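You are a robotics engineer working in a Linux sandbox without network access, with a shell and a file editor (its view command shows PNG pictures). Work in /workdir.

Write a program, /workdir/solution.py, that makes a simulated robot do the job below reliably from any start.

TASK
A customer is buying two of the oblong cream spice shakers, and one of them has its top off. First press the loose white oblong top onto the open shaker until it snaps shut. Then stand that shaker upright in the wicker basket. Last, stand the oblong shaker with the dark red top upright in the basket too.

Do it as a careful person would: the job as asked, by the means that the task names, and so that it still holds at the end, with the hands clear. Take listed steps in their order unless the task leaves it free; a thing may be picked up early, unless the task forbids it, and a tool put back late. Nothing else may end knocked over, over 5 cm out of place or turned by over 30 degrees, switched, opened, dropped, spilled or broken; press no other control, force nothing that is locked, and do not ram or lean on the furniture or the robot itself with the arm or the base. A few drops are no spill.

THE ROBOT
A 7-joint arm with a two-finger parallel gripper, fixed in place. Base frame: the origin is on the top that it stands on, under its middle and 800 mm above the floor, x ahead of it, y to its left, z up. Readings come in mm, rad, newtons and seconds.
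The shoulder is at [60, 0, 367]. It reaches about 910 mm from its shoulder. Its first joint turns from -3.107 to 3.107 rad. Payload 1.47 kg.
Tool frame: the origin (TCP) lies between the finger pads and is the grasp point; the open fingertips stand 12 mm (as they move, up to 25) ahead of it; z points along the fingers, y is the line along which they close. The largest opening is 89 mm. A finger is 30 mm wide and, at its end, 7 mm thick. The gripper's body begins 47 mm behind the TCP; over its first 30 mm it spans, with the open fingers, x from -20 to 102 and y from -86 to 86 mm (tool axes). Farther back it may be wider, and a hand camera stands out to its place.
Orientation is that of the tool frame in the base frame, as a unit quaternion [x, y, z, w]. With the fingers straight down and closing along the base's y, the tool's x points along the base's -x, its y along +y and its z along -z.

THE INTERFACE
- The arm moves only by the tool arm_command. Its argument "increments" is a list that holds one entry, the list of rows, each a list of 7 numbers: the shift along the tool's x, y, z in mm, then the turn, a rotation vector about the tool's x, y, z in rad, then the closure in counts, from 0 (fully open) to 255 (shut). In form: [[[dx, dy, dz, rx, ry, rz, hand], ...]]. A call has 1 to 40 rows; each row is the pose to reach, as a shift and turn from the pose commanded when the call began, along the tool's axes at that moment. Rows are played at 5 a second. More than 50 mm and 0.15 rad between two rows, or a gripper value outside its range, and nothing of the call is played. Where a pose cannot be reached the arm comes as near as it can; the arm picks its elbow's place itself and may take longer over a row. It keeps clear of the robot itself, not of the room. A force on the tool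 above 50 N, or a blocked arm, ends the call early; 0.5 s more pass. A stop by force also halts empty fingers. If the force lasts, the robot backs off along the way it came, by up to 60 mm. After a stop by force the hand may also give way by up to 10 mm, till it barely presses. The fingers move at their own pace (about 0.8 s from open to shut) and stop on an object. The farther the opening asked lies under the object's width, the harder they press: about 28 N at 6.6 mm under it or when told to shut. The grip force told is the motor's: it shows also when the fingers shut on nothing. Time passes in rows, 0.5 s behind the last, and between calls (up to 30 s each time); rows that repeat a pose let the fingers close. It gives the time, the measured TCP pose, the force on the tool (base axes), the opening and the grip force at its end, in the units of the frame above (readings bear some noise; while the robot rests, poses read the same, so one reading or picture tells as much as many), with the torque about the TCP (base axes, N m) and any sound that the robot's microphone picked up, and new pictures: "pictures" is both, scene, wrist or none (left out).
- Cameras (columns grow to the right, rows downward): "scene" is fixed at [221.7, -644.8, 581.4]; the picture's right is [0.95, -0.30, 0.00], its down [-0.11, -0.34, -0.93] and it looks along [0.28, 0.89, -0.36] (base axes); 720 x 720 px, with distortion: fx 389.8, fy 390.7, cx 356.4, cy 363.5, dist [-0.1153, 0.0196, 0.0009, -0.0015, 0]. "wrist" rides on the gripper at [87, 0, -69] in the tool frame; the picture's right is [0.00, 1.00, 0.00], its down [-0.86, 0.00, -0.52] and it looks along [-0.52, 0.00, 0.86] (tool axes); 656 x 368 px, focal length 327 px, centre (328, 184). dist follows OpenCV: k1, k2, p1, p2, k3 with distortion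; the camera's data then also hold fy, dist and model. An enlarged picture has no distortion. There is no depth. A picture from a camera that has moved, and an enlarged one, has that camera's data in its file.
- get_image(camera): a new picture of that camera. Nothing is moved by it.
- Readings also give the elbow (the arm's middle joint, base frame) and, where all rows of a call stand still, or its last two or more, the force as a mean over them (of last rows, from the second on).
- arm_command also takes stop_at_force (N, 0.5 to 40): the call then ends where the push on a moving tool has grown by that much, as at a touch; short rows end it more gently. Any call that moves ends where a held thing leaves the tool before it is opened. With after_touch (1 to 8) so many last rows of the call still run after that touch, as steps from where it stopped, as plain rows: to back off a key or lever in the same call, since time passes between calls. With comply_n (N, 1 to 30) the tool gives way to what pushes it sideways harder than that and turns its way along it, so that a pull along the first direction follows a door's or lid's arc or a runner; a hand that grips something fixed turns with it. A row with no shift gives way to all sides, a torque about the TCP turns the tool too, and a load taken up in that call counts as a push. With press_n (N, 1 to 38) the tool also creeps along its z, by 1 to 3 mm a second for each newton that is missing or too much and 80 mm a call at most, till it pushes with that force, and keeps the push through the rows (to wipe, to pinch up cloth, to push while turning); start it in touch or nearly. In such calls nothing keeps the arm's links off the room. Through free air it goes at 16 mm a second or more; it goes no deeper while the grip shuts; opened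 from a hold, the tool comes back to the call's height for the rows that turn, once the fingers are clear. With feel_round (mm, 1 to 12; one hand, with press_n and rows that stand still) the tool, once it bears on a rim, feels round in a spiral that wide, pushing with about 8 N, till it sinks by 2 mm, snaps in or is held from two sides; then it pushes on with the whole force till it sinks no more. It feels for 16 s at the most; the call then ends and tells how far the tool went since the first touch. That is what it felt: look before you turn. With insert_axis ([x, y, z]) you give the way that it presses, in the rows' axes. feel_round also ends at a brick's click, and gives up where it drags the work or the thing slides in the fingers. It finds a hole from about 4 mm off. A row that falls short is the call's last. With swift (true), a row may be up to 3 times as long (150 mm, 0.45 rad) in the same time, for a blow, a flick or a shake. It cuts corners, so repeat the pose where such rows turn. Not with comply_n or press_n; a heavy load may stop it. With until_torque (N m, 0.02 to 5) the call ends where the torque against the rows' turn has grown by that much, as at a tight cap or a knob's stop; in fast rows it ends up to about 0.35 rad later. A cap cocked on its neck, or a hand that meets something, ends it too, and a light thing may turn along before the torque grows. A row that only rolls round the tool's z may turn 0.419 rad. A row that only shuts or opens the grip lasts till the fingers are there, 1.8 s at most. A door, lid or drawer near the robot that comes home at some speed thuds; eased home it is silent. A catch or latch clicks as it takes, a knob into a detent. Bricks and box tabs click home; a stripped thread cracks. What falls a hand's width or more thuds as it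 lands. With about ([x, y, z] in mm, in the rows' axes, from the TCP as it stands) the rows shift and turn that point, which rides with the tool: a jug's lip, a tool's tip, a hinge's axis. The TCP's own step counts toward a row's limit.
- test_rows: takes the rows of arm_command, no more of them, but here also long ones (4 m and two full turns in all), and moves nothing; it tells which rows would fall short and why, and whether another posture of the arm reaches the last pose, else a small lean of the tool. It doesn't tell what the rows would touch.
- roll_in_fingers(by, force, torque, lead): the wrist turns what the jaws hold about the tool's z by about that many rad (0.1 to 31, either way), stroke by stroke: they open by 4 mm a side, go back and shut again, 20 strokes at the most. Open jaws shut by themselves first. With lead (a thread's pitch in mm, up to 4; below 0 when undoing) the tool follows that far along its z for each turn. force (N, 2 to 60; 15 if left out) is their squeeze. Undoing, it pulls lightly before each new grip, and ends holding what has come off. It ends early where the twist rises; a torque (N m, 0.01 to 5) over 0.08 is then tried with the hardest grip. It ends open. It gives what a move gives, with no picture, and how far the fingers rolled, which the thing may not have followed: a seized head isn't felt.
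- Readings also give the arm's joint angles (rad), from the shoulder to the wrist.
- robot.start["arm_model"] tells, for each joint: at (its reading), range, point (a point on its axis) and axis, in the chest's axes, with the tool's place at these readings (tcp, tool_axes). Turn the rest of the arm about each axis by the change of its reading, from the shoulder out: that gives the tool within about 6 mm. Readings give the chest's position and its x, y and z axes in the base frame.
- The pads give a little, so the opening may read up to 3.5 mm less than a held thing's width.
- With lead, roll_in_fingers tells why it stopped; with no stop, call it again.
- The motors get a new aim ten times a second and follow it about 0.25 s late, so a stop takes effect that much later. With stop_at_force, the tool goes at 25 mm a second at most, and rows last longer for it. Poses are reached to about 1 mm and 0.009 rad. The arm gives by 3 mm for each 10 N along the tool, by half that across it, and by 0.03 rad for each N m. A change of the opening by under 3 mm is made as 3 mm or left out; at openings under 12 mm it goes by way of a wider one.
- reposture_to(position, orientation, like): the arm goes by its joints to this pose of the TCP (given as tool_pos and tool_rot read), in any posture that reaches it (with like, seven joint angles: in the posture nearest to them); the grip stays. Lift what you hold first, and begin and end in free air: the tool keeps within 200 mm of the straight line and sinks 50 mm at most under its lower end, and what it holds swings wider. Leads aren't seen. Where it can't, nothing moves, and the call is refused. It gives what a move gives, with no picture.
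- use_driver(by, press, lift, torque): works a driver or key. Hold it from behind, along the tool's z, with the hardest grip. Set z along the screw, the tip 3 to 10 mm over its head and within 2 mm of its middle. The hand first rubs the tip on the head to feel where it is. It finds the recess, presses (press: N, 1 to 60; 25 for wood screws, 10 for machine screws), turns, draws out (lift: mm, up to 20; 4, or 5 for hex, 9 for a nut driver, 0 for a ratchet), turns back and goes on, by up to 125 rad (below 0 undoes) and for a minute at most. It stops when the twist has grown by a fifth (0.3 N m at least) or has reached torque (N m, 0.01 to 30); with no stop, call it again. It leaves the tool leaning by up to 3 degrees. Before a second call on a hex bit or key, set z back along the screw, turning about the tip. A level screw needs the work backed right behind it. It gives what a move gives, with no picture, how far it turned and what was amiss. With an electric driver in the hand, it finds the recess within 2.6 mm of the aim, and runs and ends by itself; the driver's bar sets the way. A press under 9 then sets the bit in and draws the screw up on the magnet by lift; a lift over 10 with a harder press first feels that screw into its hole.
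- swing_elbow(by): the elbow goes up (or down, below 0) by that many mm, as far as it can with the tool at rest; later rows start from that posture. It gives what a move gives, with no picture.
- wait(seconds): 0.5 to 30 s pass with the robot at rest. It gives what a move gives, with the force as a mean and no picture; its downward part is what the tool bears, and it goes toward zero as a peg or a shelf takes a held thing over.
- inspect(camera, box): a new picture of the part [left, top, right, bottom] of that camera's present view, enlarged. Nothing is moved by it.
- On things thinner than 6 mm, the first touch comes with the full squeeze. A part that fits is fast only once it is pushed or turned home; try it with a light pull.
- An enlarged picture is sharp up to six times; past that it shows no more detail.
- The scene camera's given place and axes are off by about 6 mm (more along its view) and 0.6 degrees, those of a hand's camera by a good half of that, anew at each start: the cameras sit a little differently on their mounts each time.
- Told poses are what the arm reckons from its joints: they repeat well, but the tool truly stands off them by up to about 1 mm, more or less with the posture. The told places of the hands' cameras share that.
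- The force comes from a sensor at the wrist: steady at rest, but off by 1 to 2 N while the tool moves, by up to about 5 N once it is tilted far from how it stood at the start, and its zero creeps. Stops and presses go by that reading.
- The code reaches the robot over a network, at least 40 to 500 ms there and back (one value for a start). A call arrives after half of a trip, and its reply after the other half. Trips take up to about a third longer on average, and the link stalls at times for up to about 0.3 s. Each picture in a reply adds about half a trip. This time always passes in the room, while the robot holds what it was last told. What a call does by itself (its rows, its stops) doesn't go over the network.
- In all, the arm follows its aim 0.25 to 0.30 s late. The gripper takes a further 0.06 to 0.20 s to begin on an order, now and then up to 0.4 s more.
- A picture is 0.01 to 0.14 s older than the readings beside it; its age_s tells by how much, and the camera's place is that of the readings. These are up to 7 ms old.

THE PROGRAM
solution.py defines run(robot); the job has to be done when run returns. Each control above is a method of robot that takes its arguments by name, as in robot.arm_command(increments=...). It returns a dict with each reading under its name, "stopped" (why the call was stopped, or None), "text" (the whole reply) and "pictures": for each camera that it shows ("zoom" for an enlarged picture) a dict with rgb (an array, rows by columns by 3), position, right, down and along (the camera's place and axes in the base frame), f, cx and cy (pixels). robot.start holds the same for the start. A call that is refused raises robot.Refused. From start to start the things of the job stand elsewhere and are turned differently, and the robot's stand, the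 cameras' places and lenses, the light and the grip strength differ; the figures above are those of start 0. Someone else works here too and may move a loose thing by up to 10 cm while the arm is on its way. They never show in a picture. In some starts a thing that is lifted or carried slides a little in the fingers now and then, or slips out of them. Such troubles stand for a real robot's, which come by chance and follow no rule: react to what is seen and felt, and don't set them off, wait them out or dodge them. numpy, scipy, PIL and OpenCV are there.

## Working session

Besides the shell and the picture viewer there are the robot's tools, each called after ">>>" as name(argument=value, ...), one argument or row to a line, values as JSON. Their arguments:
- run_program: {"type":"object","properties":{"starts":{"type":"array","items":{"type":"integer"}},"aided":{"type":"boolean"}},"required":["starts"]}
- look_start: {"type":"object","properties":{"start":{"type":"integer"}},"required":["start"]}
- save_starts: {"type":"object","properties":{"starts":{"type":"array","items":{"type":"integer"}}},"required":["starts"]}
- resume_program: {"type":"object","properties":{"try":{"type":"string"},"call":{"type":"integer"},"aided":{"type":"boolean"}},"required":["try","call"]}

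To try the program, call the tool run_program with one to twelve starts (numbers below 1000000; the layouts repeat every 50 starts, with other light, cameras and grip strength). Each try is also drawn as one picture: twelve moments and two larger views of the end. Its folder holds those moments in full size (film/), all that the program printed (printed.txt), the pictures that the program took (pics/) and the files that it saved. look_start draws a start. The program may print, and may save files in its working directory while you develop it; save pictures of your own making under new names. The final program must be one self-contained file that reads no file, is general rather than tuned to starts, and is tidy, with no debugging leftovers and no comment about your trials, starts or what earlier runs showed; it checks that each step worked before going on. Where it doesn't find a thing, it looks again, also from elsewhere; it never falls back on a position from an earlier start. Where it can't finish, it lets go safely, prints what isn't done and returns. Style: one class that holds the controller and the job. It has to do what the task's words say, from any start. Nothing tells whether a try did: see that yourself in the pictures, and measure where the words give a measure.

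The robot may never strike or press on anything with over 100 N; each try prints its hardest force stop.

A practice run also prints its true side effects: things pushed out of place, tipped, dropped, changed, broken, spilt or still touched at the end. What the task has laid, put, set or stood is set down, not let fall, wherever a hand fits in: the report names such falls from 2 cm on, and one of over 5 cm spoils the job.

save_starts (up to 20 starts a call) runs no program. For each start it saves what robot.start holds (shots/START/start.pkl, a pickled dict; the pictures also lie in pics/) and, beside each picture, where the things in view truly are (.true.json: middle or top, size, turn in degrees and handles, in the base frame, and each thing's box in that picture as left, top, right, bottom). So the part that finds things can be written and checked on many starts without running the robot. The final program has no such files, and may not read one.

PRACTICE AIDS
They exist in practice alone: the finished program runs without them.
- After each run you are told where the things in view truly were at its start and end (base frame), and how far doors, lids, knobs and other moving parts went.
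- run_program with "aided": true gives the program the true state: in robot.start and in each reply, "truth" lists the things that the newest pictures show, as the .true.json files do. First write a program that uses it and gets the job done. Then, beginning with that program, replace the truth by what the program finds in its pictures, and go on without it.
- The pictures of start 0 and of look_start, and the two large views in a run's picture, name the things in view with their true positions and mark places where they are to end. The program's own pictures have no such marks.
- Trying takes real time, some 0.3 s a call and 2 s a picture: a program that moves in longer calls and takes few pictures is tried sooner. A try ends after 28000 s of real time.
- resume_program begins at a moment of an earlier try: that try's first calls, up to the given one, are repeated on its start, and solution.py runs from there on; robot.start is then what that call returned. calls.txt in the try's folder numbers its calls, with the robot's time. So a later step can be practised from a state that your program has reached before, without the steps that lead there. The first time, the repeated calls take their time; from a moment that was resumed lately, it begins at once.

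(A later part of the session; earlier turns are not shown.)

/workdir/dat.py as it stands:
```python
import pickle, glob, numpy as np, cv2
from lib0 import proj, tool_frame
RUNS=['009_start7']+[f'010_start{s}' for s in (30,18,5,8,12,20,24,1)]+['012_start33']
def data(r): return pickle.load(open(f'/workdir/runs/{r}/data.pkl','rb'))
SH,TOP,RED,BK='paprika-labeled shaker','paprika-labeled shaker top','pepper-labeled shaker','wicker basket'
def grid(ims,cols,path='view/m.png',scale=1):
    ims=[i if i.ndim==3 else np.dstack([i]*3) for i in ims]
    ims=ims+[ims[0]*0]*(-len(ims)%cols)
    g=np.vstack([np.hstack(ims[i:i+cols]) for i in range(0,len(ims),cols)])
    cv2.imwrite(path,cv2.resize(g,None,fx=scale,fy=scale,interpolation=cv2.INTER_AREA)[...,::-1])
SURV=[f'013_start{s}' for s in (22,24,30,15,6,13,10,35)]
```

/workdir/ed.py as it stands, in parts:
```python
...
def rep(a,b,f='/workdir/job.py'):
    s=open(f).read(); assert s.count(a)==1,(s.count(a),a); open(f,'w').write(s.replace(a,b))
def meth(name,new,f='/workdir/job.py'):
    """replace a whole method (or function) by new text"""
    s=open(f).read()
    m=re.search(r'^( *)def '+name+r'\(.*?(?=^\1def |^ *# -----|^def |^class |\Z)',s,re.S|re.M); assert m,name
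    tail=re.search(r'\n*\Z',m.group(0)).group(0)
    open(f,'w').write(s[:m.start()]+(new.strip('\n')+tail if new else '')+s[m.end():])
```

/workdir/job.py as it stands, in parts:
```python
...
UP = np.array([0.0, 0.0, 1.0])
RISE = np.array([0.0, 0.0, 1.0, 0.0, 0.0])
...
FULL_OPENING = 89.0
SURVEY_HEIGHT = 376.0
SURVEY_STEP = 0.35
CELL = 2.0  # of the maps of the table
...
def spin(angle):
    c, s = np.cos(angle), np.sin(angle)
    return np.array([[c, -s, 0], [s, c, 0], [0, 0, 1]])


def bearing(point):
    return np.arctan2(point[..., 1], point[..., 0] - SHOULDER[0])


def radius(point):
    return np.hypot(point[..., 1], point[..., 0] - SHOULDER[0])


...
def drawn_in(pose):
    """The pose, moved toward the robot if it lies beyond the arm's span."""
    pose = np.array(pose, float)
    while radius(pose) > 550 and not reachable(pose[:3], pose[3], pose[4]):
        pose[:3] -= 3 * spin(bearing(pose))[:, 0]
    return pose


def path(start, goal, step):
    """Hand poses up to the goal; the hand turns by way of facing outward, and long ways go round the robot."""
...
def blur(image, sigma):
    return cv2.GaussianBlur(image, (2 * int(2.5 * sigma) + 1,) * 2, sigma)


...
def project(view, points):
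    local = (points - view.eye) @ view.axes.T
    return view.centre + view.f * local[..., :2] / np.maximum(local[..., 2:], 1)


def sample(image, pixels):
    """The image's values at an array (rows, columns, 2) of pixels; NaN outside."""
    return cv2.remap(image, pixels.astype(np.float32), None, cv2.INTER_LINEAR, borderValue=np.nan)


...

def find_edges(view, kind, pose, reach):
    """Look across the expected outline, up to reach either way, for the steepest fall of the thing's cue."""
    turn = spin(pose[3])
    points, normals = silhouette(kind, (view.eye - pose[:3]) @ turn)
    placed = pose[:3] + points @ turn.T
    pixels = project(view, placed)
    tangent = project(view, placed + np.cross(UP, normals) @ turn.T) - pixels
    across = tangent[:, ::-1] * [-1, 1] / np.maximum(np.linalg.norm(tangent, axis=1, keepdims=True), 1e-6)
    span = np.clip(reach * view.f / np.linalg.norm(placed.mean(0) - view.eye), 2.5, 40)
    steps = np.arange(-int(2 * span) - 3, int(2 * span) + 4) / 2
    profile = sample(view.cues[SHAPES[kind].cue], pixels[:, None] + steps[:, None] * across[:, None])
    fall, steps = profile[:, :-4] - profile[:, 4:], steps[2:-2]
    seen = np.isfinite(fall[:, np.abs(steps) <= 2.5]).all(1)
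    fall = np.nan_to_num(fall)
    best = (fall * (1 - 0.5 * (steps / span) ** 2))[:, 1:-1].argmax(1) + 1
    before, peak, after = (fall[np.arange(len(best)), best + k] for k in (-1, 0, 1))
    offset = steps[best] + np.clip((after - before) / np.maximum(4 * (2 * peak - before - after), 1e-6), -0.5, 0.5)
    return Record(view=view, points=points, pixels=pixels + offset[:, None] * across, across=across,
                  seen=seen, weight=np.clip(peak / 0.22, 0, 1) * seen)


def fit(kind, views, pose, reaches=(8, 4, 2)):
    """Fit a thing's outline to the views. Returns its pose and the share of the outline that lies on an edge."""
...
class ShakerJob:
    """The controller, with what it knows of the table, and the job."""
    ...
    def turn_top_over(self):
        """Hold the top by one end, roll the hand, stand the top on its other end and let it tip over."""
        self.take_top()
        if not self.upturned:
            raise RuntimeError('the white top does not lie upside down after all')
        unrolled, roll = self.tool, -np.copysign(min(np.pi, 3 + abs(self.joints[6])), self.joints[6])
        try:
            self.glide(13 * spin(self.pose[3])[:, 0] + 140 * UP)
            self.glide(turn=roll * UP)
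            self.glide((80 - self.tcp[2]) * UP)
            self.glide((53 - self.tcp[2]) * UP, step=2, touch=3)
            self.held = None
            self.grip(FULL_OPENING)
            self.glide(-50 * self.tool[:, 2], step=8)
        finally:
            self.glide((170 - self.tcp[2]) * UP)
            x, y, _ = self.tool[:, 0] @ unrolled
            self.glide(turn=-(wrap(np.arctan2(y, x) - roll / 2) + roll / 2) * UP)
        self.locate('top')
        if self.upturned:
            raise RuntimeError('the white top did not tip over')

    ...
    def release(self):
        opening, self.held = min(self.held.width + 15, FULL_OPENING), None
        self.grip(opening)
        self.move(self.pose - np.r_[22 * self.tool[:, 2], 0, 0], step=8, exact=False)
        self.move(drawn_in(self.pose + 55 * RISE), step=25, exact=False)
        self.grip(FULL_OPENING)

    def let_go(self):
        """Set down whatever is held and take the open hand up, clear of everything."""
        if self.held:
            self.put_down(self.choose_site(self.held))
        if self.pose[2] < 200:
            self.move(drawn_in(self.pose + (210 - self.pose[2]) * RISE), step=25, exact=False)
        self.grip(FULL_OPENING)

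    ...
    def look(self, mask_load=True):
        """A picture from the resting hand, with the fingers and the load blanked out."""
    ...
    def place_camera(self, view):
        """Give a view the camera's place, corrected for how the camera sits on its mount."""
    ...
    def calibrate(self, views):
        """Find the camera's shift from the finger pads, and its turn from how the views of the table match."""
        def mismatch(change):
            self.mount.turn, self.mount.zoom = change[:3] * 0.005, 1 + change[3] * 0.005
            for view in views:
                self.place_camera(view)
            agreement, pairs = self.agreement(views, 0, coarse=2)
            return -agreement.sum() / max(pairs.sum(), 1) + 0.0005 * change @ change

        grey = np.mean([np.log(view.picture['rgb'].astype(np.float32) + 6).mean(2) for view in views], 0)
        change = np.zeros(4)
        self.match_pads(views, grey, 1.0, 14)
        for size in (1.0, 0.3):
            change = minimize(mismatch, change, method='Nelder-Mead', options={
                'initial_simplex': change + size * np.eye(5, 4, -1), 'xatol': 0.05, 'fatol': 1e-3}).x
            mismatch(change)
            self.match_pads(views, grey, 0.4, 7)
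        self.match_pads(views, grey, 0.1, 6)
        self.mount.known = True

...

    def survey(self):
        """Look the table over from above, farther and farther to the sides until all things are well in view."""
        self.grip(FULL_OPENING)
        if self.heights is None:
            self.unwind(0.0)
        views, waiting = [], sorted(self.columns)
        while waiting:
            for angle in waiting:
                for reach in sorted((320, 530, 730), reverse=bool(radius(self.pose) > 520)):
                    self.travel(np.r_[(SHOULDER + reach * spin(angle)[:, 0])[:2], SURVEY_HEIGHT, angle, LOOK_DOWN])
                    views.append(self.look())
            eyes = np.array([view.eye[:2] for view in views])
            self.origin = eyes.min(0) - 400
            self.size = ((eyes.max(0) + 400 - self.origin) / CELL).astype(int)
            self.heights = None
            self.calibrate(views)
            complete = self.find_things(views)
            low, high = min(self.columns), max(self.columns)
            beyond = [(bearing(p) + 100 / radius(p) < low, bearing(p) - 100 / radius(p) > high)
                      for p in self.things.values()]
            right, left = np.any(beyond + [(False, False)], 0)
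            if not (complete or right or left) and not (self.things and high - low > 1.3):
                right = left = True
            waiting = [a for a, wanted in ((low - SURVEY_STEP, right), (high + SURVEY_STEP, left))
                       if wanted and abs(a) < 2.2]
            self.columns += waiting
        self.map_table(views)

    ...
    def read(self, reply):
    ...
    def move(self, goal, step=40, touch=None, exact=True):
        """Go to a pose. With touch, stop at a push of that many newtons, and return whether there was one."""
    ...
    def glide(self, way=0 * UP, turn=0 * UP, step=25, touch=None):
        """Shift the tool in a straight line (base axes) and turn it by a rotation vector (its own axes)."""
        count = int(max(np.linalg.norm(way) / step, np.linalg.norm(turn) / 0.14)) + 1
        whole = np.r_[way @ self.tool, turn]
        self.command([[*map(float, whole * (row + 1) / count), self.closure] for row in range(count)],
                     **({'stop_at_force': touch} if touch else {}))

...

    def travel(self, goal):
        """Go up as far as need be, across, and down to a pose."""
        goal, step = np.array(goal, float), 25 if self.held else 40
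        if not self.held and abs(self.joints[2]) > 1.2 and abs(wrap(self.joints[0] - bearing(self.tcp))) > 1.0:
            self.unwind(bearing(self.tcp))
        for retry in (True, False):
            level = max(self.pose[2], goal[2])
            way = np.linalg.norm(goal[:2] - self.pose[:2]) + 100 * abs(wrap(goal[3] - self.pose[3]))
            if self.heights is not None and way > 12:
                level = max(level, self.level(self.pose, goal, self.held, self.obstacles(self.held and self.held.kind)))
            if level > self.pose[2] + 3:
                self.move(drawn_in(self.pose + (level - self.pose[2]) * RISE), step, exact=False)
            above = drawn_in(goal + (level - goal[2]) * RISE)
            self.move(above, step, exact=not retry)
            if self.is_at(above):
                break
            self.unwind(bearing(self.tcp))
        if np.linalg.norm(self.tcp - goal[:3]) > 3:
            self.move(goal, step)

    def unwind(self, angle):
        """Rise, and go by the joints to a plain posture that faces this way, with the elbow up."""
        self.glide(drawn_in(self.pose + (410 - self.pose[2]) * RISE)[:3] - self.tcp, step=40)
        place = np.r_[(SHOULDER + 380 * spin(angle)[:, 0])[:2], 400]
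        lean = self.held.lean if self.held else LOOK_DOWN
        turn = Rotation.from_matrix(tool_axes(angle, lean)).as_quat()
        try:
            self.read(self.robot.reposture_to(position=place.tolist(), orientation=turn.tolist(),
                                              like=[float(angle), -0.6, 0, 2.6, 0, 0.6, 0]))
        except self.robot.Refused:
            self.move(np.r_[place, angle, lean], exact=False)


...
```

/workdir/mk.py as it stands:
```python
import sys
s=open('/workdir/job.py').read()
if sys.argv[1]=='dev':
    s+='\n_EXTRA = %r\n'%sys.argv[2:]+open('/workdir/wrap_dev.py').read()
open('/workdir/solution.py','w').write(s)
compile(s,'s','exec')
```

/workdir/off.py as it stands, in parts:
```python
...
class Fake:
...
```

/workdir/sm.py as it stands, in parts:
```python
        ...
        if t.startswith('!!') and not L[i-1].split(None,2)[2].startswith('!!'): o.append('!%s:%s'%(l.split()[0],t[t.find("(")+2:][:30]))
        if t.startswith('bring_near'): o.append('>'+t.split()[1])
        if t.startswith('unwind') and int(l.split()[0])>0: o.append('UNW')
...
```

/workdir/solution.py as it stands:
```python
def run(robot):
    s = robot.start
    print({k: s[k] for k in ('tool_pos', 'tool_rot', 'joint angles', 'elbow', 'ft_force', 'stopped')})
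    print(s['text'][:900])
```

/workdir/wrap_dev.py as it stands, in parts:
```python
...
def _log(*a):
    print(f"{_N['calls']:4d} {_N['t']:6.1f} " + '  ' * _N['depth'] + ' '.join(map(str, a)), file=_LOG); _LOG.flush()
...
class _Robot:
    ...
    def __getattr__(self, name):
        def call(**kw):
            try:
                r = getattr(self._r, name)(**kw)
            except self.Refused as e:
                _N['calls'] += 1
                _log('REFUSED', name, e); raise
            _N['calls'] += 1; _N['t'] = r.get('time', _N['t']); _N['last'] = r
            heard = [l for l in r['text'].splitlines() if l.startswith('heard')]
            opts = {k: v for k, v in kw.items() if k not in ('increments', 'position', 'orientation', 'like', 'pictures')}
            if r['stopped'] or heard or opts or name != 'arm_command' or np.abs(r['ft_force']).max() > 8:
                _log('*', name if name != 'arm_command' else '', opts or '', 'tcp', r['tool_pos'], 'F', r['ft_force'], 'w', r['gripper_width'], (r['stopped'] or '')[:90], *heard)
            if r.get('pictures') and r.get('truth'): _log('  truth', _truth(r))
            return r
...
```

View /tmp/a.png

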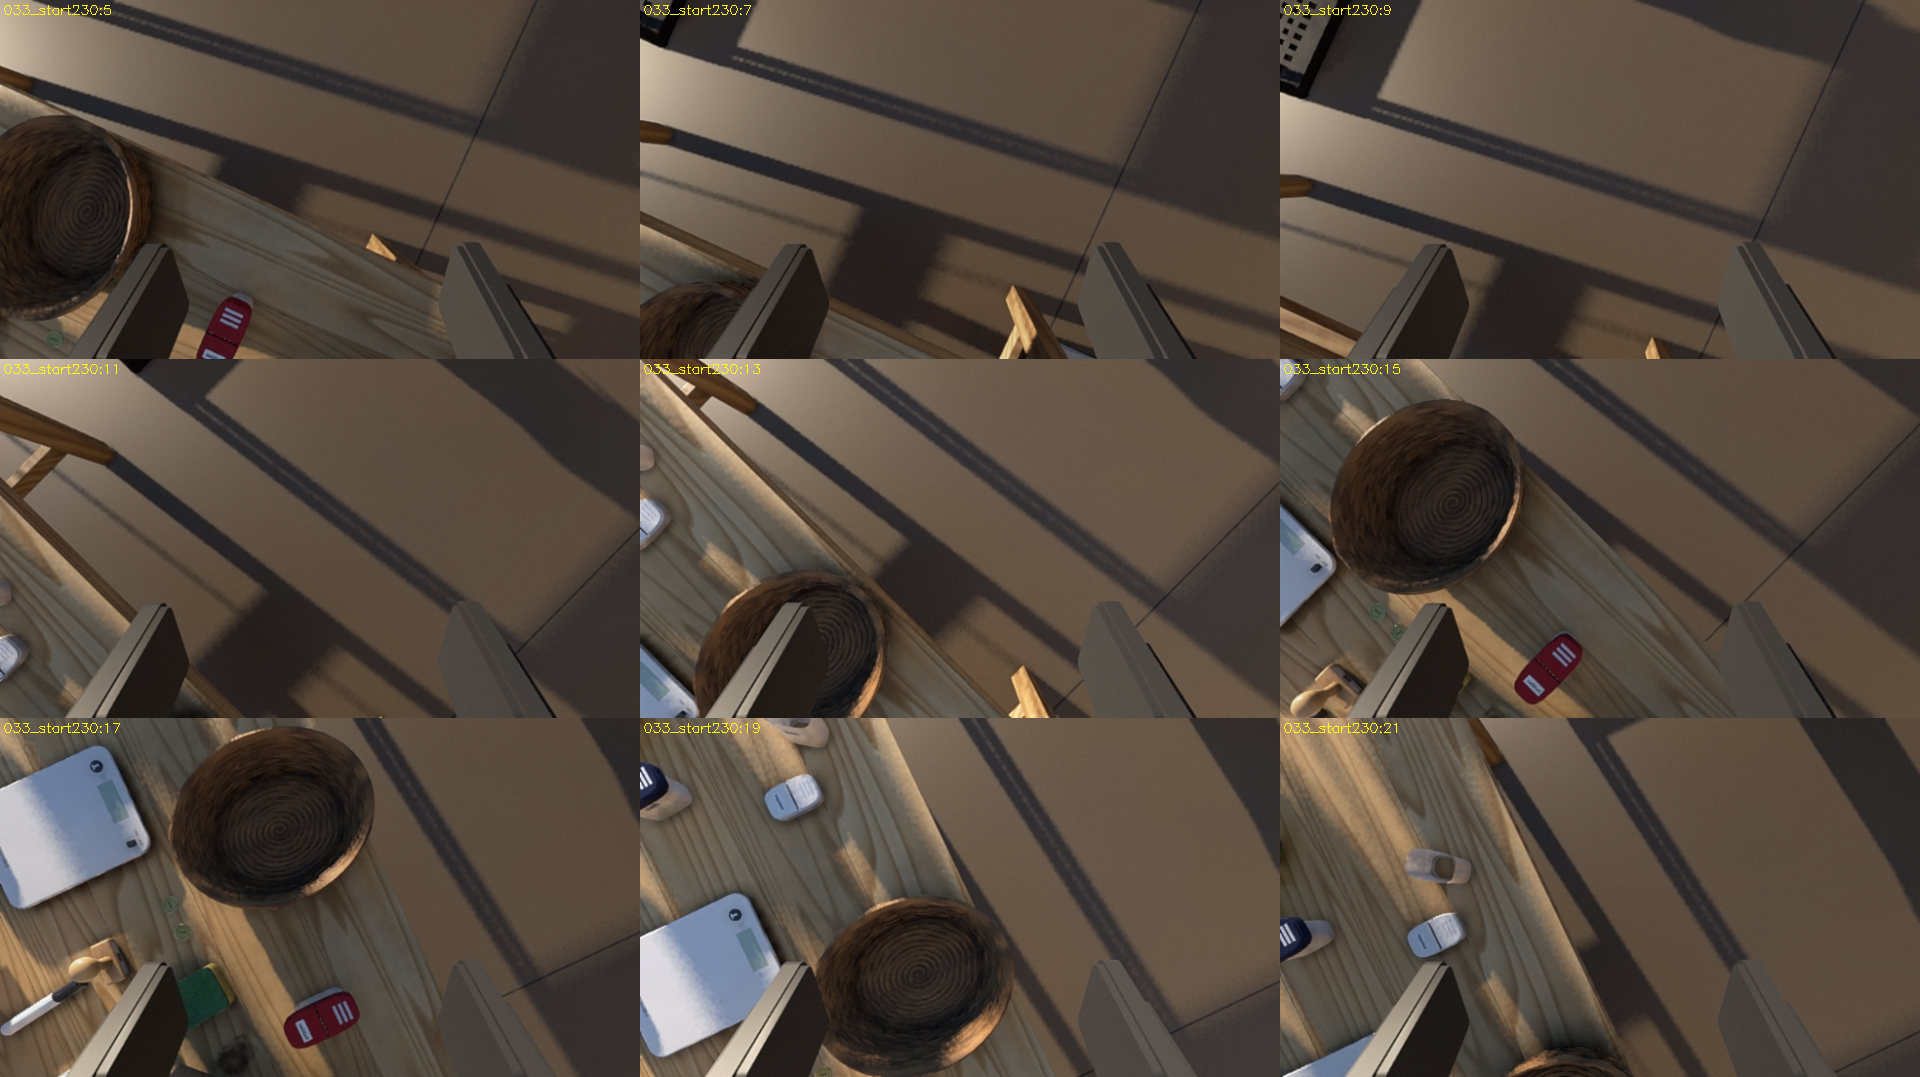

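```bash
cd /workdir && nproc && cat > cal2.py <<'E'
import sys,glob,pickle,os,numpy as np,cv2, importlib
from multiprocessing import Pool
cv2.setNumThreads(1)
def load(mod,run,n=None):
    from off import Fake
    S=importlib.import_module(mod)
    cs=sorted(int(f[-7:-4]) for f in glob.glob(run+'/v*.pkl'))
    D=[]
    for c in cs:
        d=pickle.load(open(f'{run}/v{c:03d}.pkl','rb'))
        if abs(d['p'][2]-376)>4 or (n and len(D)>=n): break
        D.append(d)
    if len(D)<9: return None
    j=S.ShakerJob(Fake(D[0])); V=[]
    for d in D: j.robot.d=d; V.append(j.look())
    eyes=np.array([v.eye[:2] for v in V]); j.origin=eyes.min(0)-400; j.size=((eyes.max(0)+400-j.origin)/S.CELL).astype(int)
    return j,V,D
def one(a):
    mod,run,n=a
    try: r=load(mod,run,n)
    except Exception as e: return None
    if r is None: return None
    j,V,D=r; j.calibrate(V); m=j.mount
    return np.r_[m.shift,m.turn*1000,(m.zoom-1)*1000,len(V)]
if __name__=='__main__':
    mod,n=sys.argv[1],int(sys.argv[2])
    runs={}
    for r in sorted(glob.glob('runs/0*_start*')):
        if glob.glob(r+'/state*.pkl') and os.path.exists(r+'/v005.pkl') or os.path.exists(r+'/v021.pkl'): runs.setdefault(r.split('start')[1],r) if 0 else runs.__setitem__(r,r)
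    runs=list(runs.values())
    with Pool(os.cpu_count()) as p: R=p.map(one,[(mod,r,n) for r in runs],1)
    out={r:x for r,x in zip(runs,R) if x is not None}
    pickle.dump(out,open(f'/tmp/cal_{mod}_{n}.pkl','wb')); A=np.array(list(out.values())); print(len(A),A.mean(0).round(2),A.std(0).round(2),np.abs(A).max(0).round(1))
E
export OMP_NUM_THREADS=1 OPENBLAS_NUM_THREADS=1; time python3 cal2.py job_v6 9
```

```text
2
94 [ 0.08  0.18  0.15  0.44 -0.34  0.46  1.25  9.  ] [2.94 2.16 3.71 3.66 3.26 4.52 2.51 0.  ] [ 7.4  6.6  9.5 10.6  8.4 13.5 17.1  9. ]
real	1m7.376s
user	2m6.705s
sys	0m4.341s
```

```bash
cd /workdir && cat ed.py && python3 - <<'E'
s=open('job.py').read()
a=s.index("        grey = np.mean([np.log(view.picture")
b=s.index("    def survey(self):")
new='''        edges = np.mean([sharpness(view.picture['rgb']) for view in views], 0)
        change, self.mount.shift = np.zeros(4), np.zeros(3)
        mismatch(change)
        self.match_pads(views, edges, 1.0, 14)
        for size in (1.0, 0.3):
            change = minimize(mismatch, change, method='Nelder-Mead', options={
                'initial_simplex': change + size * np.eye(5, 4, -1), 'xatol': 0.05, 'fatol': 1e-3}).x
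            mismatch(change)
            self.match_pads(views, edges, 0.4, 7)
        self.match_pads(views, edges, 0.1, 6)
        self.mount.known = True

    def match_pads(self, views, edges, step, count):
        """Shift the camera, on a grid, to where the open pads' tips and back edges lie on edges that all views show."""
        camera = Record(eye=np.mean([(view.eye - view.tcp) @ view.tool for view in views], 0), f=views[0].f,
                        axes=np.mean([view.axes @ view.tool for view in views], 0), centre=views[0].centre)
        points = [(x, y, 11) for y in (-44.45, 44.45) for x in np.linspace(-11, 11, 14)]
        points += [(-14.2, y, z) for y in (-44.45, 44.45) for z in np.linspace(-11, 8, 14)]
        grid = np.arange(-count, count + 1) * step
        shifts = np.stack(np.meshgrid(grid, grid, grid), -1).reshape(-1, 3)
        on_edge = sample(blur(edges, max(1.2 * step, 0.6)), project(camera, points - shifts[:, None]))
        self.mount.shift = self.mount.shift + shifts[np.nan_to_num(on_edge).mean(1).argmax()]
        for view in views:
            self.place_camera(view)

'''
s=s[:a]+new+s[b:]
s=s.replace('''def find_edges(''','''def sharpness(rgb):
    """How sharply the colour changes at each pixel, whichever side is the brighter."""
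    slopes = np.gradient(blur(np.log(rgb.astype(np.float32) + 6), 0.8), axis=(0, 1))
    return np.log1p(np.sqrt(np.square(slopes).sum((0, 3))) / 0.04)


def find_edges(''',1)
open('job.py','w').write(s)
E
cat > cmp2.py <<'E'
import pickle,sys,numpy as np
A=pickle.load(open(sys.argv[1],'rb')); B=pickle.load(open(sys.argv[2],'rb'))
K=[k for k in A if k in B]; D=np.array([B[k]-A[k] for k in K]); print('median',np.median(D,0).round(2),'mad',(1.48*np.median(abs(D-np.median(D,0)),0)).round(2))
for k,d in zip(K,D):
    if np.abs(d-np.median(D,0))[:3].max()>float(sys.argv[3]): print(k,A[k].round(1),B[k].round(1))
E
export OMP_NUM_THREADS=1 OPENBLAS_NUM_THREADS=1; time python3 cal2.py job 9; python3 cmp2.py /tmp/cal_job_v6_9.pkl /tmp/cal_job_9.pkl 0.8
```

```text
import re
def rep(a,b,f='/workdir/job.py'):
    s=open(f).read(); assert s.count(a)==1,(s.count(a),a); open(f,'w').write(s.replace(a,b))
def meth(name,new,f='/workdir/job.py'):
    """replace a whole method (or function) by new text"""
    s=open(f).read()
    m=re.search(r'^( *)def '+name+r'\(.*?(?=^\1def |^ *# -----|^def |^class |\Z)',s,re.S|re.M); assert m,name
    tail=re.search(r'\n*\Z',m.group(0)).group(0)
    open(f,'w').write(s[:m.start()]+(new.strip('\n')+tail if new else '')+s[m.end():])
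94 [ 0.23  0.74 -0.71  0.43  0.02  0.5   2.42  9.  ] [3.97 3.33 4.26 3.64 4.43 4.44 7.4  0.  ] [13.8 15.7 12.7 10.3 16.9 13.6 35.   9. ]
median [ 0.15  0.   -0.1   0.    0.    0.    0.07  0.  ] mad [0.07 0.   0.15 0.09 0.28 0.15 0.38 0.  ]
runs/015_start30 [-3.2 -0.1  5.3  0.  -0.4 13.  -2.6  9. ] [ 13.8   7.4 -11.6  -0.7  12.8  13.3  22.9   9. ]
runs/015_start6 [-0.4  0.2  7.   7.9  4.5 -9.   1.1  9. ] [-10.7  11.6 -10.6   6.9  16.9  -5.5  34.8   9. ]
runs/016_start30 [-3.1 -0.1  5.3 -0.1 -0.7 13.  -2.   9. ] [ 12.1   7.  -10.3   2.7  15.3  13.6  21.2   9. ]
runs/017_start50 [-0.1 -1.4  3.7  1.  -3.3 -8.8  1.   9. ] [ -7.6  11.3 -12.7  -1.4   8.2  -6.3  32.6   9. ]
runs/019_start78 [  3.2  -3.8  -1.6   4.7  -0.5 -13.5   0.4   9. ] [  2.1  -4.   -2.1   4.8  -0.1 -13.2   3.3   9. ]
runs/028_start107 [-2.1 -1.6  9.5  0.8 -1.6 -0.7 -0.2  9. ] [-1.6 15.7 -9.8 -0.4 -7.1 -1.4  0.1  9. ]
runs/033_start229 [ 6.3  3.1 -8.5 -5.2  1.1  1.8 -0.9  9. ] [-10.8  -4.    6.8  -5.3   1.7  -0.3 -35.    9. ]
runs/033_start230 [ 7.4  6.6 -3.6 -1.6  4.5  1.6 17.1  9. ] [12.6  8.9 -8.6 -1.2  6.9  1.7 27.   9. ]
real	1m7.865s
user	2m10.200s
sys	0m2.959s
```

```bash
cd /workdir && cat > /tmp/v.py <<'E'
import sys; sys.path.insert(0,'/workdir')
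from cal2 import *
import job as S
rows=[]
for run in ['033_start230','033_start229','028_start107','017_start50']:
    j,V,D=load('job','runs/'+run,9)
    E=np.mean([S.sharpness(v.picture['rgb']) for v in V],0)
    L=np.array([np.log(v.picture['rgb'].astype(np.float32)+6) for v in V])
    M=np.exp(L.mean(0)); sd=np.linalg.norm(L.std(0),axis=-1); ch=L[...,0]-L[...,2]
    ims=[np.clip(M*1.6,0,255)[...,::-1],np.dstack([np.clip(E*130,0,255)]*3),np.dstack([np.clip(sd*250,0,255)]*3),np.dstack([np.clip(ch.mean(0)*400,0,255)]*3)]
    rows.append(np.hstack([cv2.resize(np.hstack([i[200:,90:230],i[200:,430:570]]).astype(np.uint8),None,fx=1.7,fy=1.7) for i in ims]))
cv2.imwrite('/tmp/a.png',np.vstack(rows))
E
python3 /tmp/v.py
```

```text
(no output)
```

View /tmp/a.png

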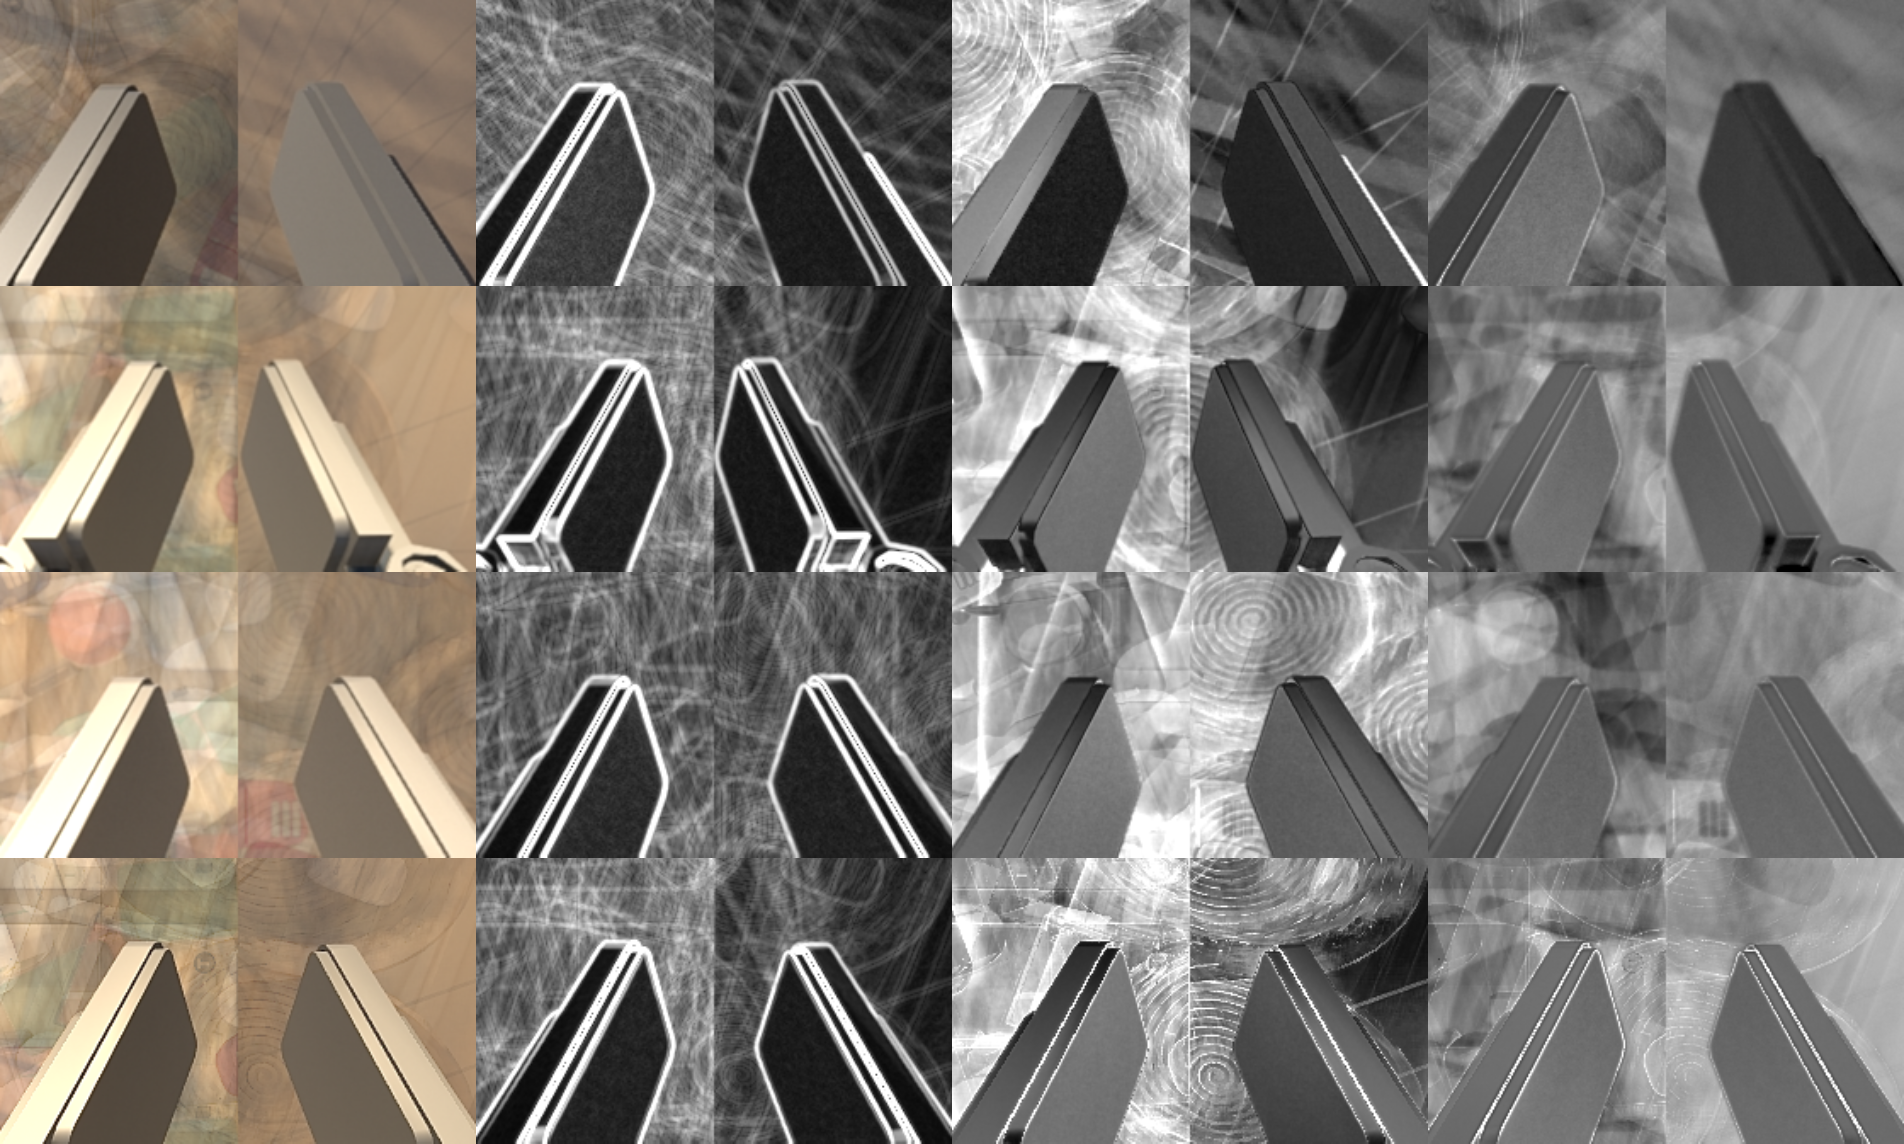

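```bash
cd /workdir && python3 - <<'E'
from ed import *
meth('match_pads','''
    def match_pads(self, views, edges, step, count):
        """Shift the camera, on a grid, to where the open pads' outlines lie on edges and their faces on none."""
        camera = Record(eye=np.mean([(view.eye - view.tcp) @ view.tool for view in views], 0), f=views[0].f,
                        axes=np.mean([view.axes @ view.tool for view in views], 0), centre=views[0].centre)
        outline = [(x, 11) for x in np.linspace(-11, 11, 14)] + [(-14.2, z) for z in np.linspace(-11, 8, 14)]
        face = list(product(np.linspace(-9, 9, 5), np.linspace(-11, 6, 5)))
        grid = np.arange(-count, count + 1) * step
        shifts = np.stack(np.meshgrid(grid, grid, grid), -1).reshape(-1, 1, 3)
        edges, score = blur(edges, max(1.2 * step, 0.6)), 0
        for sign, spots in ((1, outline), (-1, face)):
            points = np.array([(x, y, z) for x, z in spots for y in (-44.45, 44.45)])
            score += sign * np.nan_to_num(sample(edges, project(camera, points - shifts))).mean(1)
        self.mount.shift = self.mount.shift + shifts[score.argmax(), 0]
        for view in views:
            self.place_camera(view)
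''')
E
export OMP_NUM_THREADS=1 OPENBLAS_NUM_THREADS=1; time python3 cal2.py job 9; python3 cmp2.py /tmp/cal_job_v6_9.pkl /tmp/cal_job_9.pkl 0.5
```

```text
94 [ 0.09  0.15  0.18  0.43 -0.55  0.45  1.25  9.  ] [2.86 2.07 3.75 3.68 3.25 4.52 1.95 0.  ] [ 7.1  4.7  9.1 10.3  8.9 13.4 12.5  9. ]
median [ 0.1  0.  -0.1  0.   0.   0.   0.   0. ] mad [0.15 0.   0.15 0.09 0.25 0.12 0.29 0.  ]
runs/019_start78 [  3.2  -3.8  -1.6   4.7  -0.5 -13.5   0.4   9. ] [  2.   -4.1  -2.3   4.8  -0.1 -13.2   3.3   9. ]
runs/033_start230 [ 7.4  6.6 -3.6 -1.6  4.5  1.6 17.1  9. ] [-2.4  2.   5.7 -4.  -1.1  0.5 -1.9  9. ]
real	1m11.955s
user	2m17.482s
sys	0m3.552s
```

```bash
cd /workdir && export OMP_NUM_THREADS=1 OPENBLAS_NUM_THREADS=1; python3 cal2.py job 21; python3 - <<'E'
import pickle,numpy as np
A=pickle.load(open('/tmp/cal_job_9.pkl','rb')); B=pickle.load(open('/tmp/cal_job_21.pkl','rb')); O=pickle.load(open('/tmp/cal_job_v6_9.pkl','rb'))
for k in A:
    if abs(A[k][6]-1.2)>3 or abs(B[k][6]-1.2)>3 or '78' in k or '230' in k: print(k,'\n old9',O[k].round(1),'\n new9',A[k].round(1),'\n all ',B[k].round(1))
E
```

```text
94 [ 0.09  0.14  0.2   0.44 -0.53  0.43  1.1   9.29] [2.86 2.07 3.76 3.68 3.33 4.5  2.24 1.46] [ 7.1  4.7  9.1 10.3  8.9 13.2  9.2 21. ]
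runs/015_start22 
 old9 [-4.1  0.8 -6.5  6.9 -8.4  2.4  5.4  9. ] 
 new9 [-4.1  0.8 -6.5  6.9 -8.4  2.4  5.4  9. ] 
 all  [-4.1  0.8 -6.5  6.9 -8.4  2.4  5.4  9. ]
runs/015_start30 
 old9 [-3.2 -0.1  5.3  0.  -0.4 13.  -2.6  9. ] 
 new9 [-3.2 -0.1  5.2 -0.1 -0.8 13.  -2.6  9. ] 
 all  [-3.6 -0.3  5.7 -0.3  3.3 12.5 -9.  12. ]
runs/016_start30 
 old9 [-3.1 -0.1  5.3 -0.1 -0.7 13.  -2.   9. ] 
 new9 [-3.3 -0.1  5.1  0.2  0.3 13.4 -1.3  9. ] 
 all  [-3.5 -0.2  5.9  0.8  2.7 12.7 -9.2 12. ]
runs/017_start52 
 old9 [-0.8  0.5 -3.5 -2.1 -3.2 -3.5  3.7  9. ] 
 new9 [-0.6  0.5 -3.8 -2.1 -3.7 -3.6  5.7  9. ] 
 all  [-0.6  0.5 -3.8 -2.1 -3.7 -3.6  5.7  9. ]
runs/019_start78 
 old9 [  3.2  -3.8  -1.6   4.7  -0.5 -13.5   0.4   9. ] 
 new9 [  2.   -4.1  -2.3   4.8  -0.1 -13.2   3.3   9. ] 
 all  [  2.   -4.1  -2.3   4.8  -0.1 -13.2   3.3   9. ]
runs/019_start80 
 old9 [ 4.8  0.9 -8.7  3.1  2.  -1.7 12.5  9. ] 
 new9 [ 4.9  0.9 -8.8  3.1  2.  -1.7 12.5  9. ] 
 all  [ 4.7  0.9 -8.4  4.4  2.7 -2.5  8.9 12. ]
runs/019_start83 
 old9 [  3.1  -1.9  -4.1 -10.6   0.2   5.8  -0.8   9. ] 
 new9 [  2.9  -1.8  -4.2 -10.3   2.5   6.4  -2.1   9. ] 
 all  [  2.9  -1.8  -4.2 -10.3   2.5   6.4  -2.1   9. ]
runs/030_start157 
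 old9 [ 1.9 -3.5  1.8 -4.7 -1.  -2.2  4.6  9. ] 
 new9 [ 2.3 -3.5  1.6 -4.8 -1.3 -2.3  4.8  9. ] 
 all  [ 2.3 -3.5  1.6 -4.8 -1.3 -2.3  4.8  9. ]
runs/033_start230 
 old9 [ 7.4  6.6 -3.6 -1.6  4.5  1.6 17.1  9. ] 
 new9 [-2.4  2.   5.7 -4.  -1.1  0.5 -1.9  9. ] 
 all  [-2.2  2.2  5.7 -3.2 -3.9  2.1  1.3 21. ]
```

```bash
cd /workdir && cp job.py job_z5.py && python3 - <<'E'
from ed import *
rep("1 + change[3] * 0.005","1 + change[3] * 0.0015")
E
export OMP_NUM_THREADS=1 OPENBLAS_NUM_THREADS=1; cp /tmp/cal_job_21.pkl /tmp/cal_z5_21.pkl; python3 cal2.py job 21; python3 cal2.py job_v6 21; cat > acc.py <<'E'
import pickle,glob,sys,numpy as np, job as S
from types import SimpleNamespace as NS
from off import Fake
from multiprocessing import Pool
NM={'paprika-labeled shaker':'open','paprika-labeled shaker top':'top','pepper-labeled shaker top':'red'}
C={n:pickle.load(open(f'/tmp/cal_{n}_21.pkl','rb')) for n in sys.argv[1:]}
def one(run):
    out=[]
    for f in sorted(glob.glob(run+'/v*.pkl')):
        d=pickle.load(open(f,'rb'))
        if not d.get('truth') or d['p'][2]>200 or d['held']: continue
        for t in d['truth']:
            k=NM.get(t['name'])
            if not k or t.get('tilt'): continue
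            z=t['foot_top_z'][0] if k!='red' else t['foot_top_z'][0]-51
            p=np.r_[t['centre'][:2],z,np.radians(t['yaw'])]
            if np.linalg.norm(p[:2]-d['p'][:2])>90 or z>10: continue
            row=[]
            for n in C:
                m=C[n][run]; j=S.ShakerJob(Fake(d)); j.mount=NS(shift=m[:3],turn=m[3:6]/1000,zoom=1+m[6]/1000,known=True); j.table_height=d.get('th',0)
                g,q=S.fit(k,[j.look()],p,(4,2)); row.append(np.r_[((g-p)[:3]@S.spin(j.pose[3]))[:2],q])
            if row[0][2]>0.85: out.append(row)
        if len(out)>=8: break
    return np.array(out)
if __name__=='__main__':
    runs=[r for r in C[sys.argv[1]] if all(r in c for c in C.values())]
    with Pool(2) as p: R=p.map(one,runs,1)
    A=np.concatenate([r for r in R if len(r)]); print(len(A))
    for i,n in enumerate(C): print(n,'mean',A[:,i].mean(0).round(3),'sd',A[:,i].std(0).round(3),'max',np.abs(A[:,i,:2]).max(0).round(1))
    for run,r in zip(runs,R):
        if len(r) and run[-2:] in('30','80','78','52','22'): print(run,[r[:,i].mean(0).round(2).tolist() for i in range(len(C))])
E
python3 acc.py job_v6 z5 job
```

```text
94 [ 0.05  0.13  0.21  0.38 -0.26  0.43  0.82  9.29] [2.85 2.06 3.74 3.67 3.35 4.48 1.09 1.46] [ 7.2  4.7  9.1 10.4  8.  13.   4.3 21. ]
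94 [-0.04  0.13  0.27  0.42 -0.37  0.43  0.88  9.29] [2.86 2.06 3.74 3.67 3.32 4.51 2.07 1.46] [ 7.1  4.8  9.5 10.6  8.4 13.5  8.8 21. ]
625
job_v6 mean [ 0.18  -0.144  0.981] sd [0.56  0.604 0.015] max [2.4 2.3]
z5 mean [ 0.214 -0.152  0.981] sd [0.541 0.607 0.015] max [2.2 2.2]
job mean [ 0.242 -0.155  0.981] sd [0.617 0.602 0.015] max [3.2 2.3]
runs/015_start22 [[0.97, -0.43, 0.99], [0.97, -0.43, 0.99], [1.1, -0.42, 0.99]]
runs/015_start30 [[-1.42, -1.85, 0.97], [-1.17, -1.88, 0.97], [-1.84, -1.67, 0.97]]
runs/016_start30 [[-1.17, -1.76, 0.98], [-1.02, -1.73, 0.98], [-1.78, -1.76, 0.98]]
runs/017_start52 [[0.81, -1.01, 0.98], [0.69, -1.02, 0.98], [0.98, -1.06, 0.98]]
runs/019_start78 [[1.43, 0.56, 0.98], [0.1, 0.93, 0.98], [0.32, 0.83, 0.98]]
runs/019_start80 [[1.07, -0.55, 0.99], [1.15, -0.5, 0.98], [1.66, -0.55, 0.98]]
```

```bash
cd /workdir && cp job_z5.py job.py && cat job.py > solution.py && cat >> solution.py <<'E'


def run(robot):
    j = ShakerJob(robot); j.closure = 255 * (1 - 35 / 89)
    def show(tag, r=None):
        print(tag, j.pose.round(2), np.round(j.joints, 2), r and r['elbow'], r and r['ft_force'], r and [l for l in r['text'].splitlines() if ':' not in l[:18] and 'allow' not in l])
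    show('start')
    print(robot.test_rows(increments=[[[0, 0, -25 * k, 0, 0, 0, j.closure] for k in (1, 2, 3, 4)]])['text'])
    print(robot.test_rows(increments=[[[0, 0, -3 * k, 0, 0, 0, j.closure] for k in range(1, 30)]])['text'])
    out = spin(bearing(j.tcp))[:, 0]
    print(robot.test_rows(increments=[[[*((25 * UP + 6 * out) * k @ j.tool), 0, 0, 0, j.closure] for k in (1, 2, 3, 4)]])['text'])
    try:
        show('swing', j.read(robot.swing_elbow(by=100)))
    except robot.Refused as e:
        print('refused', e)
    print(robot.test_rows(increments=[[[0, 0, -25 * k, 0, 0, 0, j.closure] for k in (1, 2, 3, 4)]])['text'])
    j.move(j.pose + 100 * RISE, 25, exact=False); show('lift')
E
```

```text
(no output)
```

>>> resume_program(
  try="runs/033_start228",
  call=159,
)

```text
start 228: the program ran to its end; ended at 310 s after 6 calls; force stops 0; side effects: table shaker/cap is still touched; picture: runs/035_start228/film.png
truly, at the start (base frame, mm): paprika-labeled shaker middle [772.0, -80.0, 30.0], turned 108.0 degrees; wicker basket middle [534.0, -51.0, 41.0], turned -162.0 degrees; pepper-labeled shaker middle [270.0, 20.0, 30.0], turned -90.0 degrees; pepper-labeled shaker flap middle [270.0, -4.0, 65.0], turned to -0.0 degrees (shut 0.0, open 120.0); pepper-labeled shaker top middle [270.0, 20.0, 59.0], turned -90.0 degrees
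truly, at the end (base frame, mm): paprika-labeled shaker middle [573.0, -38.0, 37.0], turned 107.0 degrees; wicker basket middle [534.0, -51.0, 41.0], turned -162.0 degrees; pepper-labeled shaker middle [271.0, 20.0, 131.0], turned -90.0 degrees; pepper-labeled shaker top middle [271.0, 20.0, 159.0], turned -90.0 degrees; pepper-labeled shaker flap middle [271.0, -4.0, 165.0], turned to -0.0 degrees (shut 0.0, open 120.0); sponge middle [360.0, 180.0, 16.0]; coin middle [455.0, 160.0, 1.0], turned -20.0 degrees; paprika-labeled shaker flap middle [567.0, -21.0, 72.0], turned to -0.0 degrees (shut 0.0, open 120.0); coin middle [500.0, 160.0, 1.0], turned -90.0 degrees; paprika-labeled shaker top middle [573.0, -38.0, 66.0], turned 108.0 degrees; spray bottle middle [320.0, 350.0, 135.0], turned -80.0 degrees; ink pad middle [190.0, 310.0, 7.0], turned -90.0 degrees; rubber stamp middle [460.0, 270.0, 39.0], turned 0.0 degrees; spray bottle trigger middle [314.0, 386.0, 225.0], turned to -0.0 degrees (shut 0.0, open 20.0); scale power switch middle [598.0, 164.0, 22.0], slid to 0.0 (shut 0.0, open 8.0); marker cap middle [449.0, 339.0, 10.0], turned 8.0 degrees
truly, parts that move: pepper-labeled shaker flap turns from 0 (shut) to 120 (open) degrees: -0 at the start, -0 to -0 on the way, -0 at the end; paprika-labeled shaker flap turns from 0 (shut) to 120 (open) degrees: -0 at the start, -0 to -0 on the way, -0 at the end; scale power switch slides from 0 (shut) to 8 (open) mm: 0 at the start, 0 to 0 on the way, 0 at the end; spray bottle trigger turns from 0 (shut) to 20 (open) degrees: -0 at the start, -0 to -0 on the way, -0 at the end
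start [271.1   21.8   71.1    1.57  -0.  ] [ 0.81  0.02 -0.59  3.11  0.3   0.02 -1.66] None None None
every row is in reach
every row is in reach
every row is in reach
swing [271.2   21.8   71.1    1.57  -0.  ] [ 0.81  0.02 -0.59  3.11  0.3   0.02 -1.66] [115.0, 15.1, 658.8] [0.0, -0.4, 5.0] ['out of reach, approached as far as the arm can: row 1']
every row is in reach
lift [ 2.710e+02  2.200e+01  1.713e+02  1.570e+00 -1.000e-02] [ 0.59 -0.8  -0.69  3.09 -0.67  0.85 -1.02] None None None
```

```bash
cd /workdir && python3 - <<'E'
import pickle,glob,re,numpy as np
for run in sorted(glob.glob('runs/028_*')+glob.glob('runs/033_*')+glob.glob('runs/030_*')):
    try: L=open(run+'/log.txt').read().splitlines()
    except: continue
    i=[k for k,l in enumerate(L) if 'pick red' in l and '=' not in l]
    if not i: continue
    seg=L[i[0]:]; fits=[int(l.split()[0]) for l in seg if 'fit red' in l][:2]
    st=[int(l.split()[0]) for l in seg if "stop_at_force': 6" in l][0]; e=[int(l.split()[0]) for l in seg if '= pick' in l][0]
    d=pickle.load(open(f'{run}/v{fits[1]:03d}.pkl','rb'))
    print(run[5:],d['p'].round(),np.round(d['q'],2),'settle calls',e-st-1)
E
```

```text
028_start103 [270.  20. 100.] [ 0.18 -0.23 -0.14  3.15 -0.15  0.22 -1.39] settle calls 0
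028_start104 [271.  21. 100.] [ 0.28 -0.23 -0.3   3.14 -0.3   0.24 -1.29] settle calls 0
028_start106 [268.  21. 100.] [ 0.27 -0.23 -0.29  3.15 -0.3   0.23 -1.29] settle calls 0
028_start107 [ 220. -129.  100.] [-0.4  -0.25 -0.46  3.15 -0.47  0.24  1.17] settle calls 0
028_start108 [268.  21. 100.] [ 0.44 -0.25 -0.56  3.14 -0.54  0.25 -1.14] settle calls 3
028_start109 [269.  20. 100.] [ 0.2  -0.23 -0.18  3.15 -0.17  0.22 -1.38] settle calls 4
028_start110 [270.  21. 100.] [ 0.34 -0.24 -0.4   3.14 -0.37  0.24 -1.25] settle calls 1
028_start111 [270.  21. 100.] [ 0.3  -0.24 -0.35  3.14 -0.37  0.23 -1.24] settle calls 3
028_start112 [269.  34. 101.] [-0.47 -0.12  0.96  2.96 -0.62  0.57  2.63] settle calls 5
028_start113 [270.  21. 100.] [ 0.52 -0.25 -0.66  3.12 -0.62  0.26 -1.09] settle calls 0
028_start114 [270.  20. 100.] [ 0.28 -0.23 -0.32  3.14 -0.3   0.23 -1.3 ] settle calls 1
028_start115 [ 220. -132.  101.] [-0.37 -0.26 -0.53  3.14 -0.52  0.26  1.2 ] settle calls 3
030_start157 [ 220. -130.  100.] [-0.42 -0.26 -0.44  3.15 -0.44  0.25  1.15] settle calls 0
030_start168 [271.  19. 100.] [ 0.28 -0.23 -0.3   3.14 -0.31  0.24 -1.29] settle calls 1
033_start207 [ 219. -130.  100.] [-0.43 -0.26 -0.44  3.15 -0.45  0.25  1.16] settle calls 0
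033_start215 [ 220. -129.  100.] [-0.33 -0.26 -0.58  3.14 -0.6   0.26  1.25] settle calls 1
033_start218 [272.  20. 100.] [ 0.85 -0.33 -1.09  3.08 -0.94  0.36 -0.89] settle calls 1
033_start228 [271.  21. 100.] [ 0.5  -0.24 -0.62  3.12 -0.57  0.27 -1.11] settle calls 5
033_start229 [268.  19. 100.] [ 0.74 -0.29 -0.97  3.1  -0.87  0.32 -0.93] settle calls 4
033_start231 [269.  19. 100.] [ 0.24 -0.24 -0.25  3.15 -0.28  0.23 -1.31] settle calls 0
033_start232 [270.  19. 100.] [ 0.27 -0.24 -0.3   3.14 -0.32  0.24 -1.28] settle calls 1
033_start233 [270.  20. 100.] [ 0.29 -0.23 -0.32  3.14 -0.33  0.23 -1.27] settle calls 0
033_start234 [271.  22. 100.] [ 1.03 -0.47 -1.33  3.05 -1.17  0.5  -0.73] settle calls 1
033_start235 [269.  22. 100.] [ 0.26 -0.23 -0.26  3.15 -0.26  0.23 -1.31] settle calls 1
033_start236 [270.  20. 101.] [ 0.31 -0.25 -0.36  3.14 -0.33  0.25 -1.3 ] settle calls 0
```

```bash
cd /workdir && python3 - <<'E'
from ed import *
rep('''            if level > self.pose[2] + 3:
                self.move(drawn_in(self.pose + (level - self.pose[2]) * RISE), step, exact=False)
''','''            self.rise(level, step)
''')
rep('''        self.glide(drawn_in(self.pose + (410 - self.pose[2]) * RISE)[:3] - self.tcp, step=40)
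''','''        self.rise(410, 40)
''')
rep('''        self.move(drawn_in(self.pose + 55 * RISE), step=25, exact=False)
''','''        self.rise(self.pose[2] + 55)
''')
rep('''        if self.pose[2] < 200:
            self.move(drawn_in(self.pose + (210 - self.pose[2]) * RISE), step=25, exact=False)
''','''        self.rise(205)
''')
rep('''            self.glide(13 * spin(self.pose[3])[:, 0] + 140 * UP)
            self.glide(turn=roll * UP)
''','''            self.glide(13 * spin(self.pose[3])[:, 0] + 140 * UP)
            self.rise(150)
            self.glide(turn=roll * UP)
''')
rep('''    def travel(self, goal):''','''    def rise(self, height, step=25):
        """Go up to a height; where the arm stalls, go on a little toward the middle of its reach."""
        for aside in (0, 0, 8, 8, 8):
            if self.pose[2] < height - 3:
                way = spin(bearing(self.tcp)) @ [np.copysign(aside, 500 - radius(self.tcp)), 0, height - self.pose[2]]
                self.glide(drawn_in(self.pose + np.r_[way, 0, 0])[:3] - self.tcp, step=step)
        if self.pose[2] < min(height - 7, CLEAR_HEIGHT):
            raise RuntimeError('the arm cannot rise')

    def travel(self, goal):''')
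rep('''SURVEY_HEIGHT = 376.0
''','''CLEAR_HEIGHT = 300.0  # from here up the hand is above all that stands on the table
SURVEY_HEIGHT = 376.0
''')
rep('''            if r.get('pictures') and r.get('truth')''','''            for l in r['text'].splitlines():
                if l.startswith('out of reach'): _log('SHORT', r['tool_pos'], r['joint angles'], l[40:170])
            if r.get('pictures') and r.get('truth')''','/workdir/wrap_dev.py')
rep("""        if t.startswith('bring_near')""","""        if t.startswith('SHORT'): o.append('SHORT'+l.split()[0])
        if t.startswith('bring_near')""",'/workdir/sm.py')
E
python3 mk.py dev && awk 'length>120' job.py
```

```text
(no output)
```

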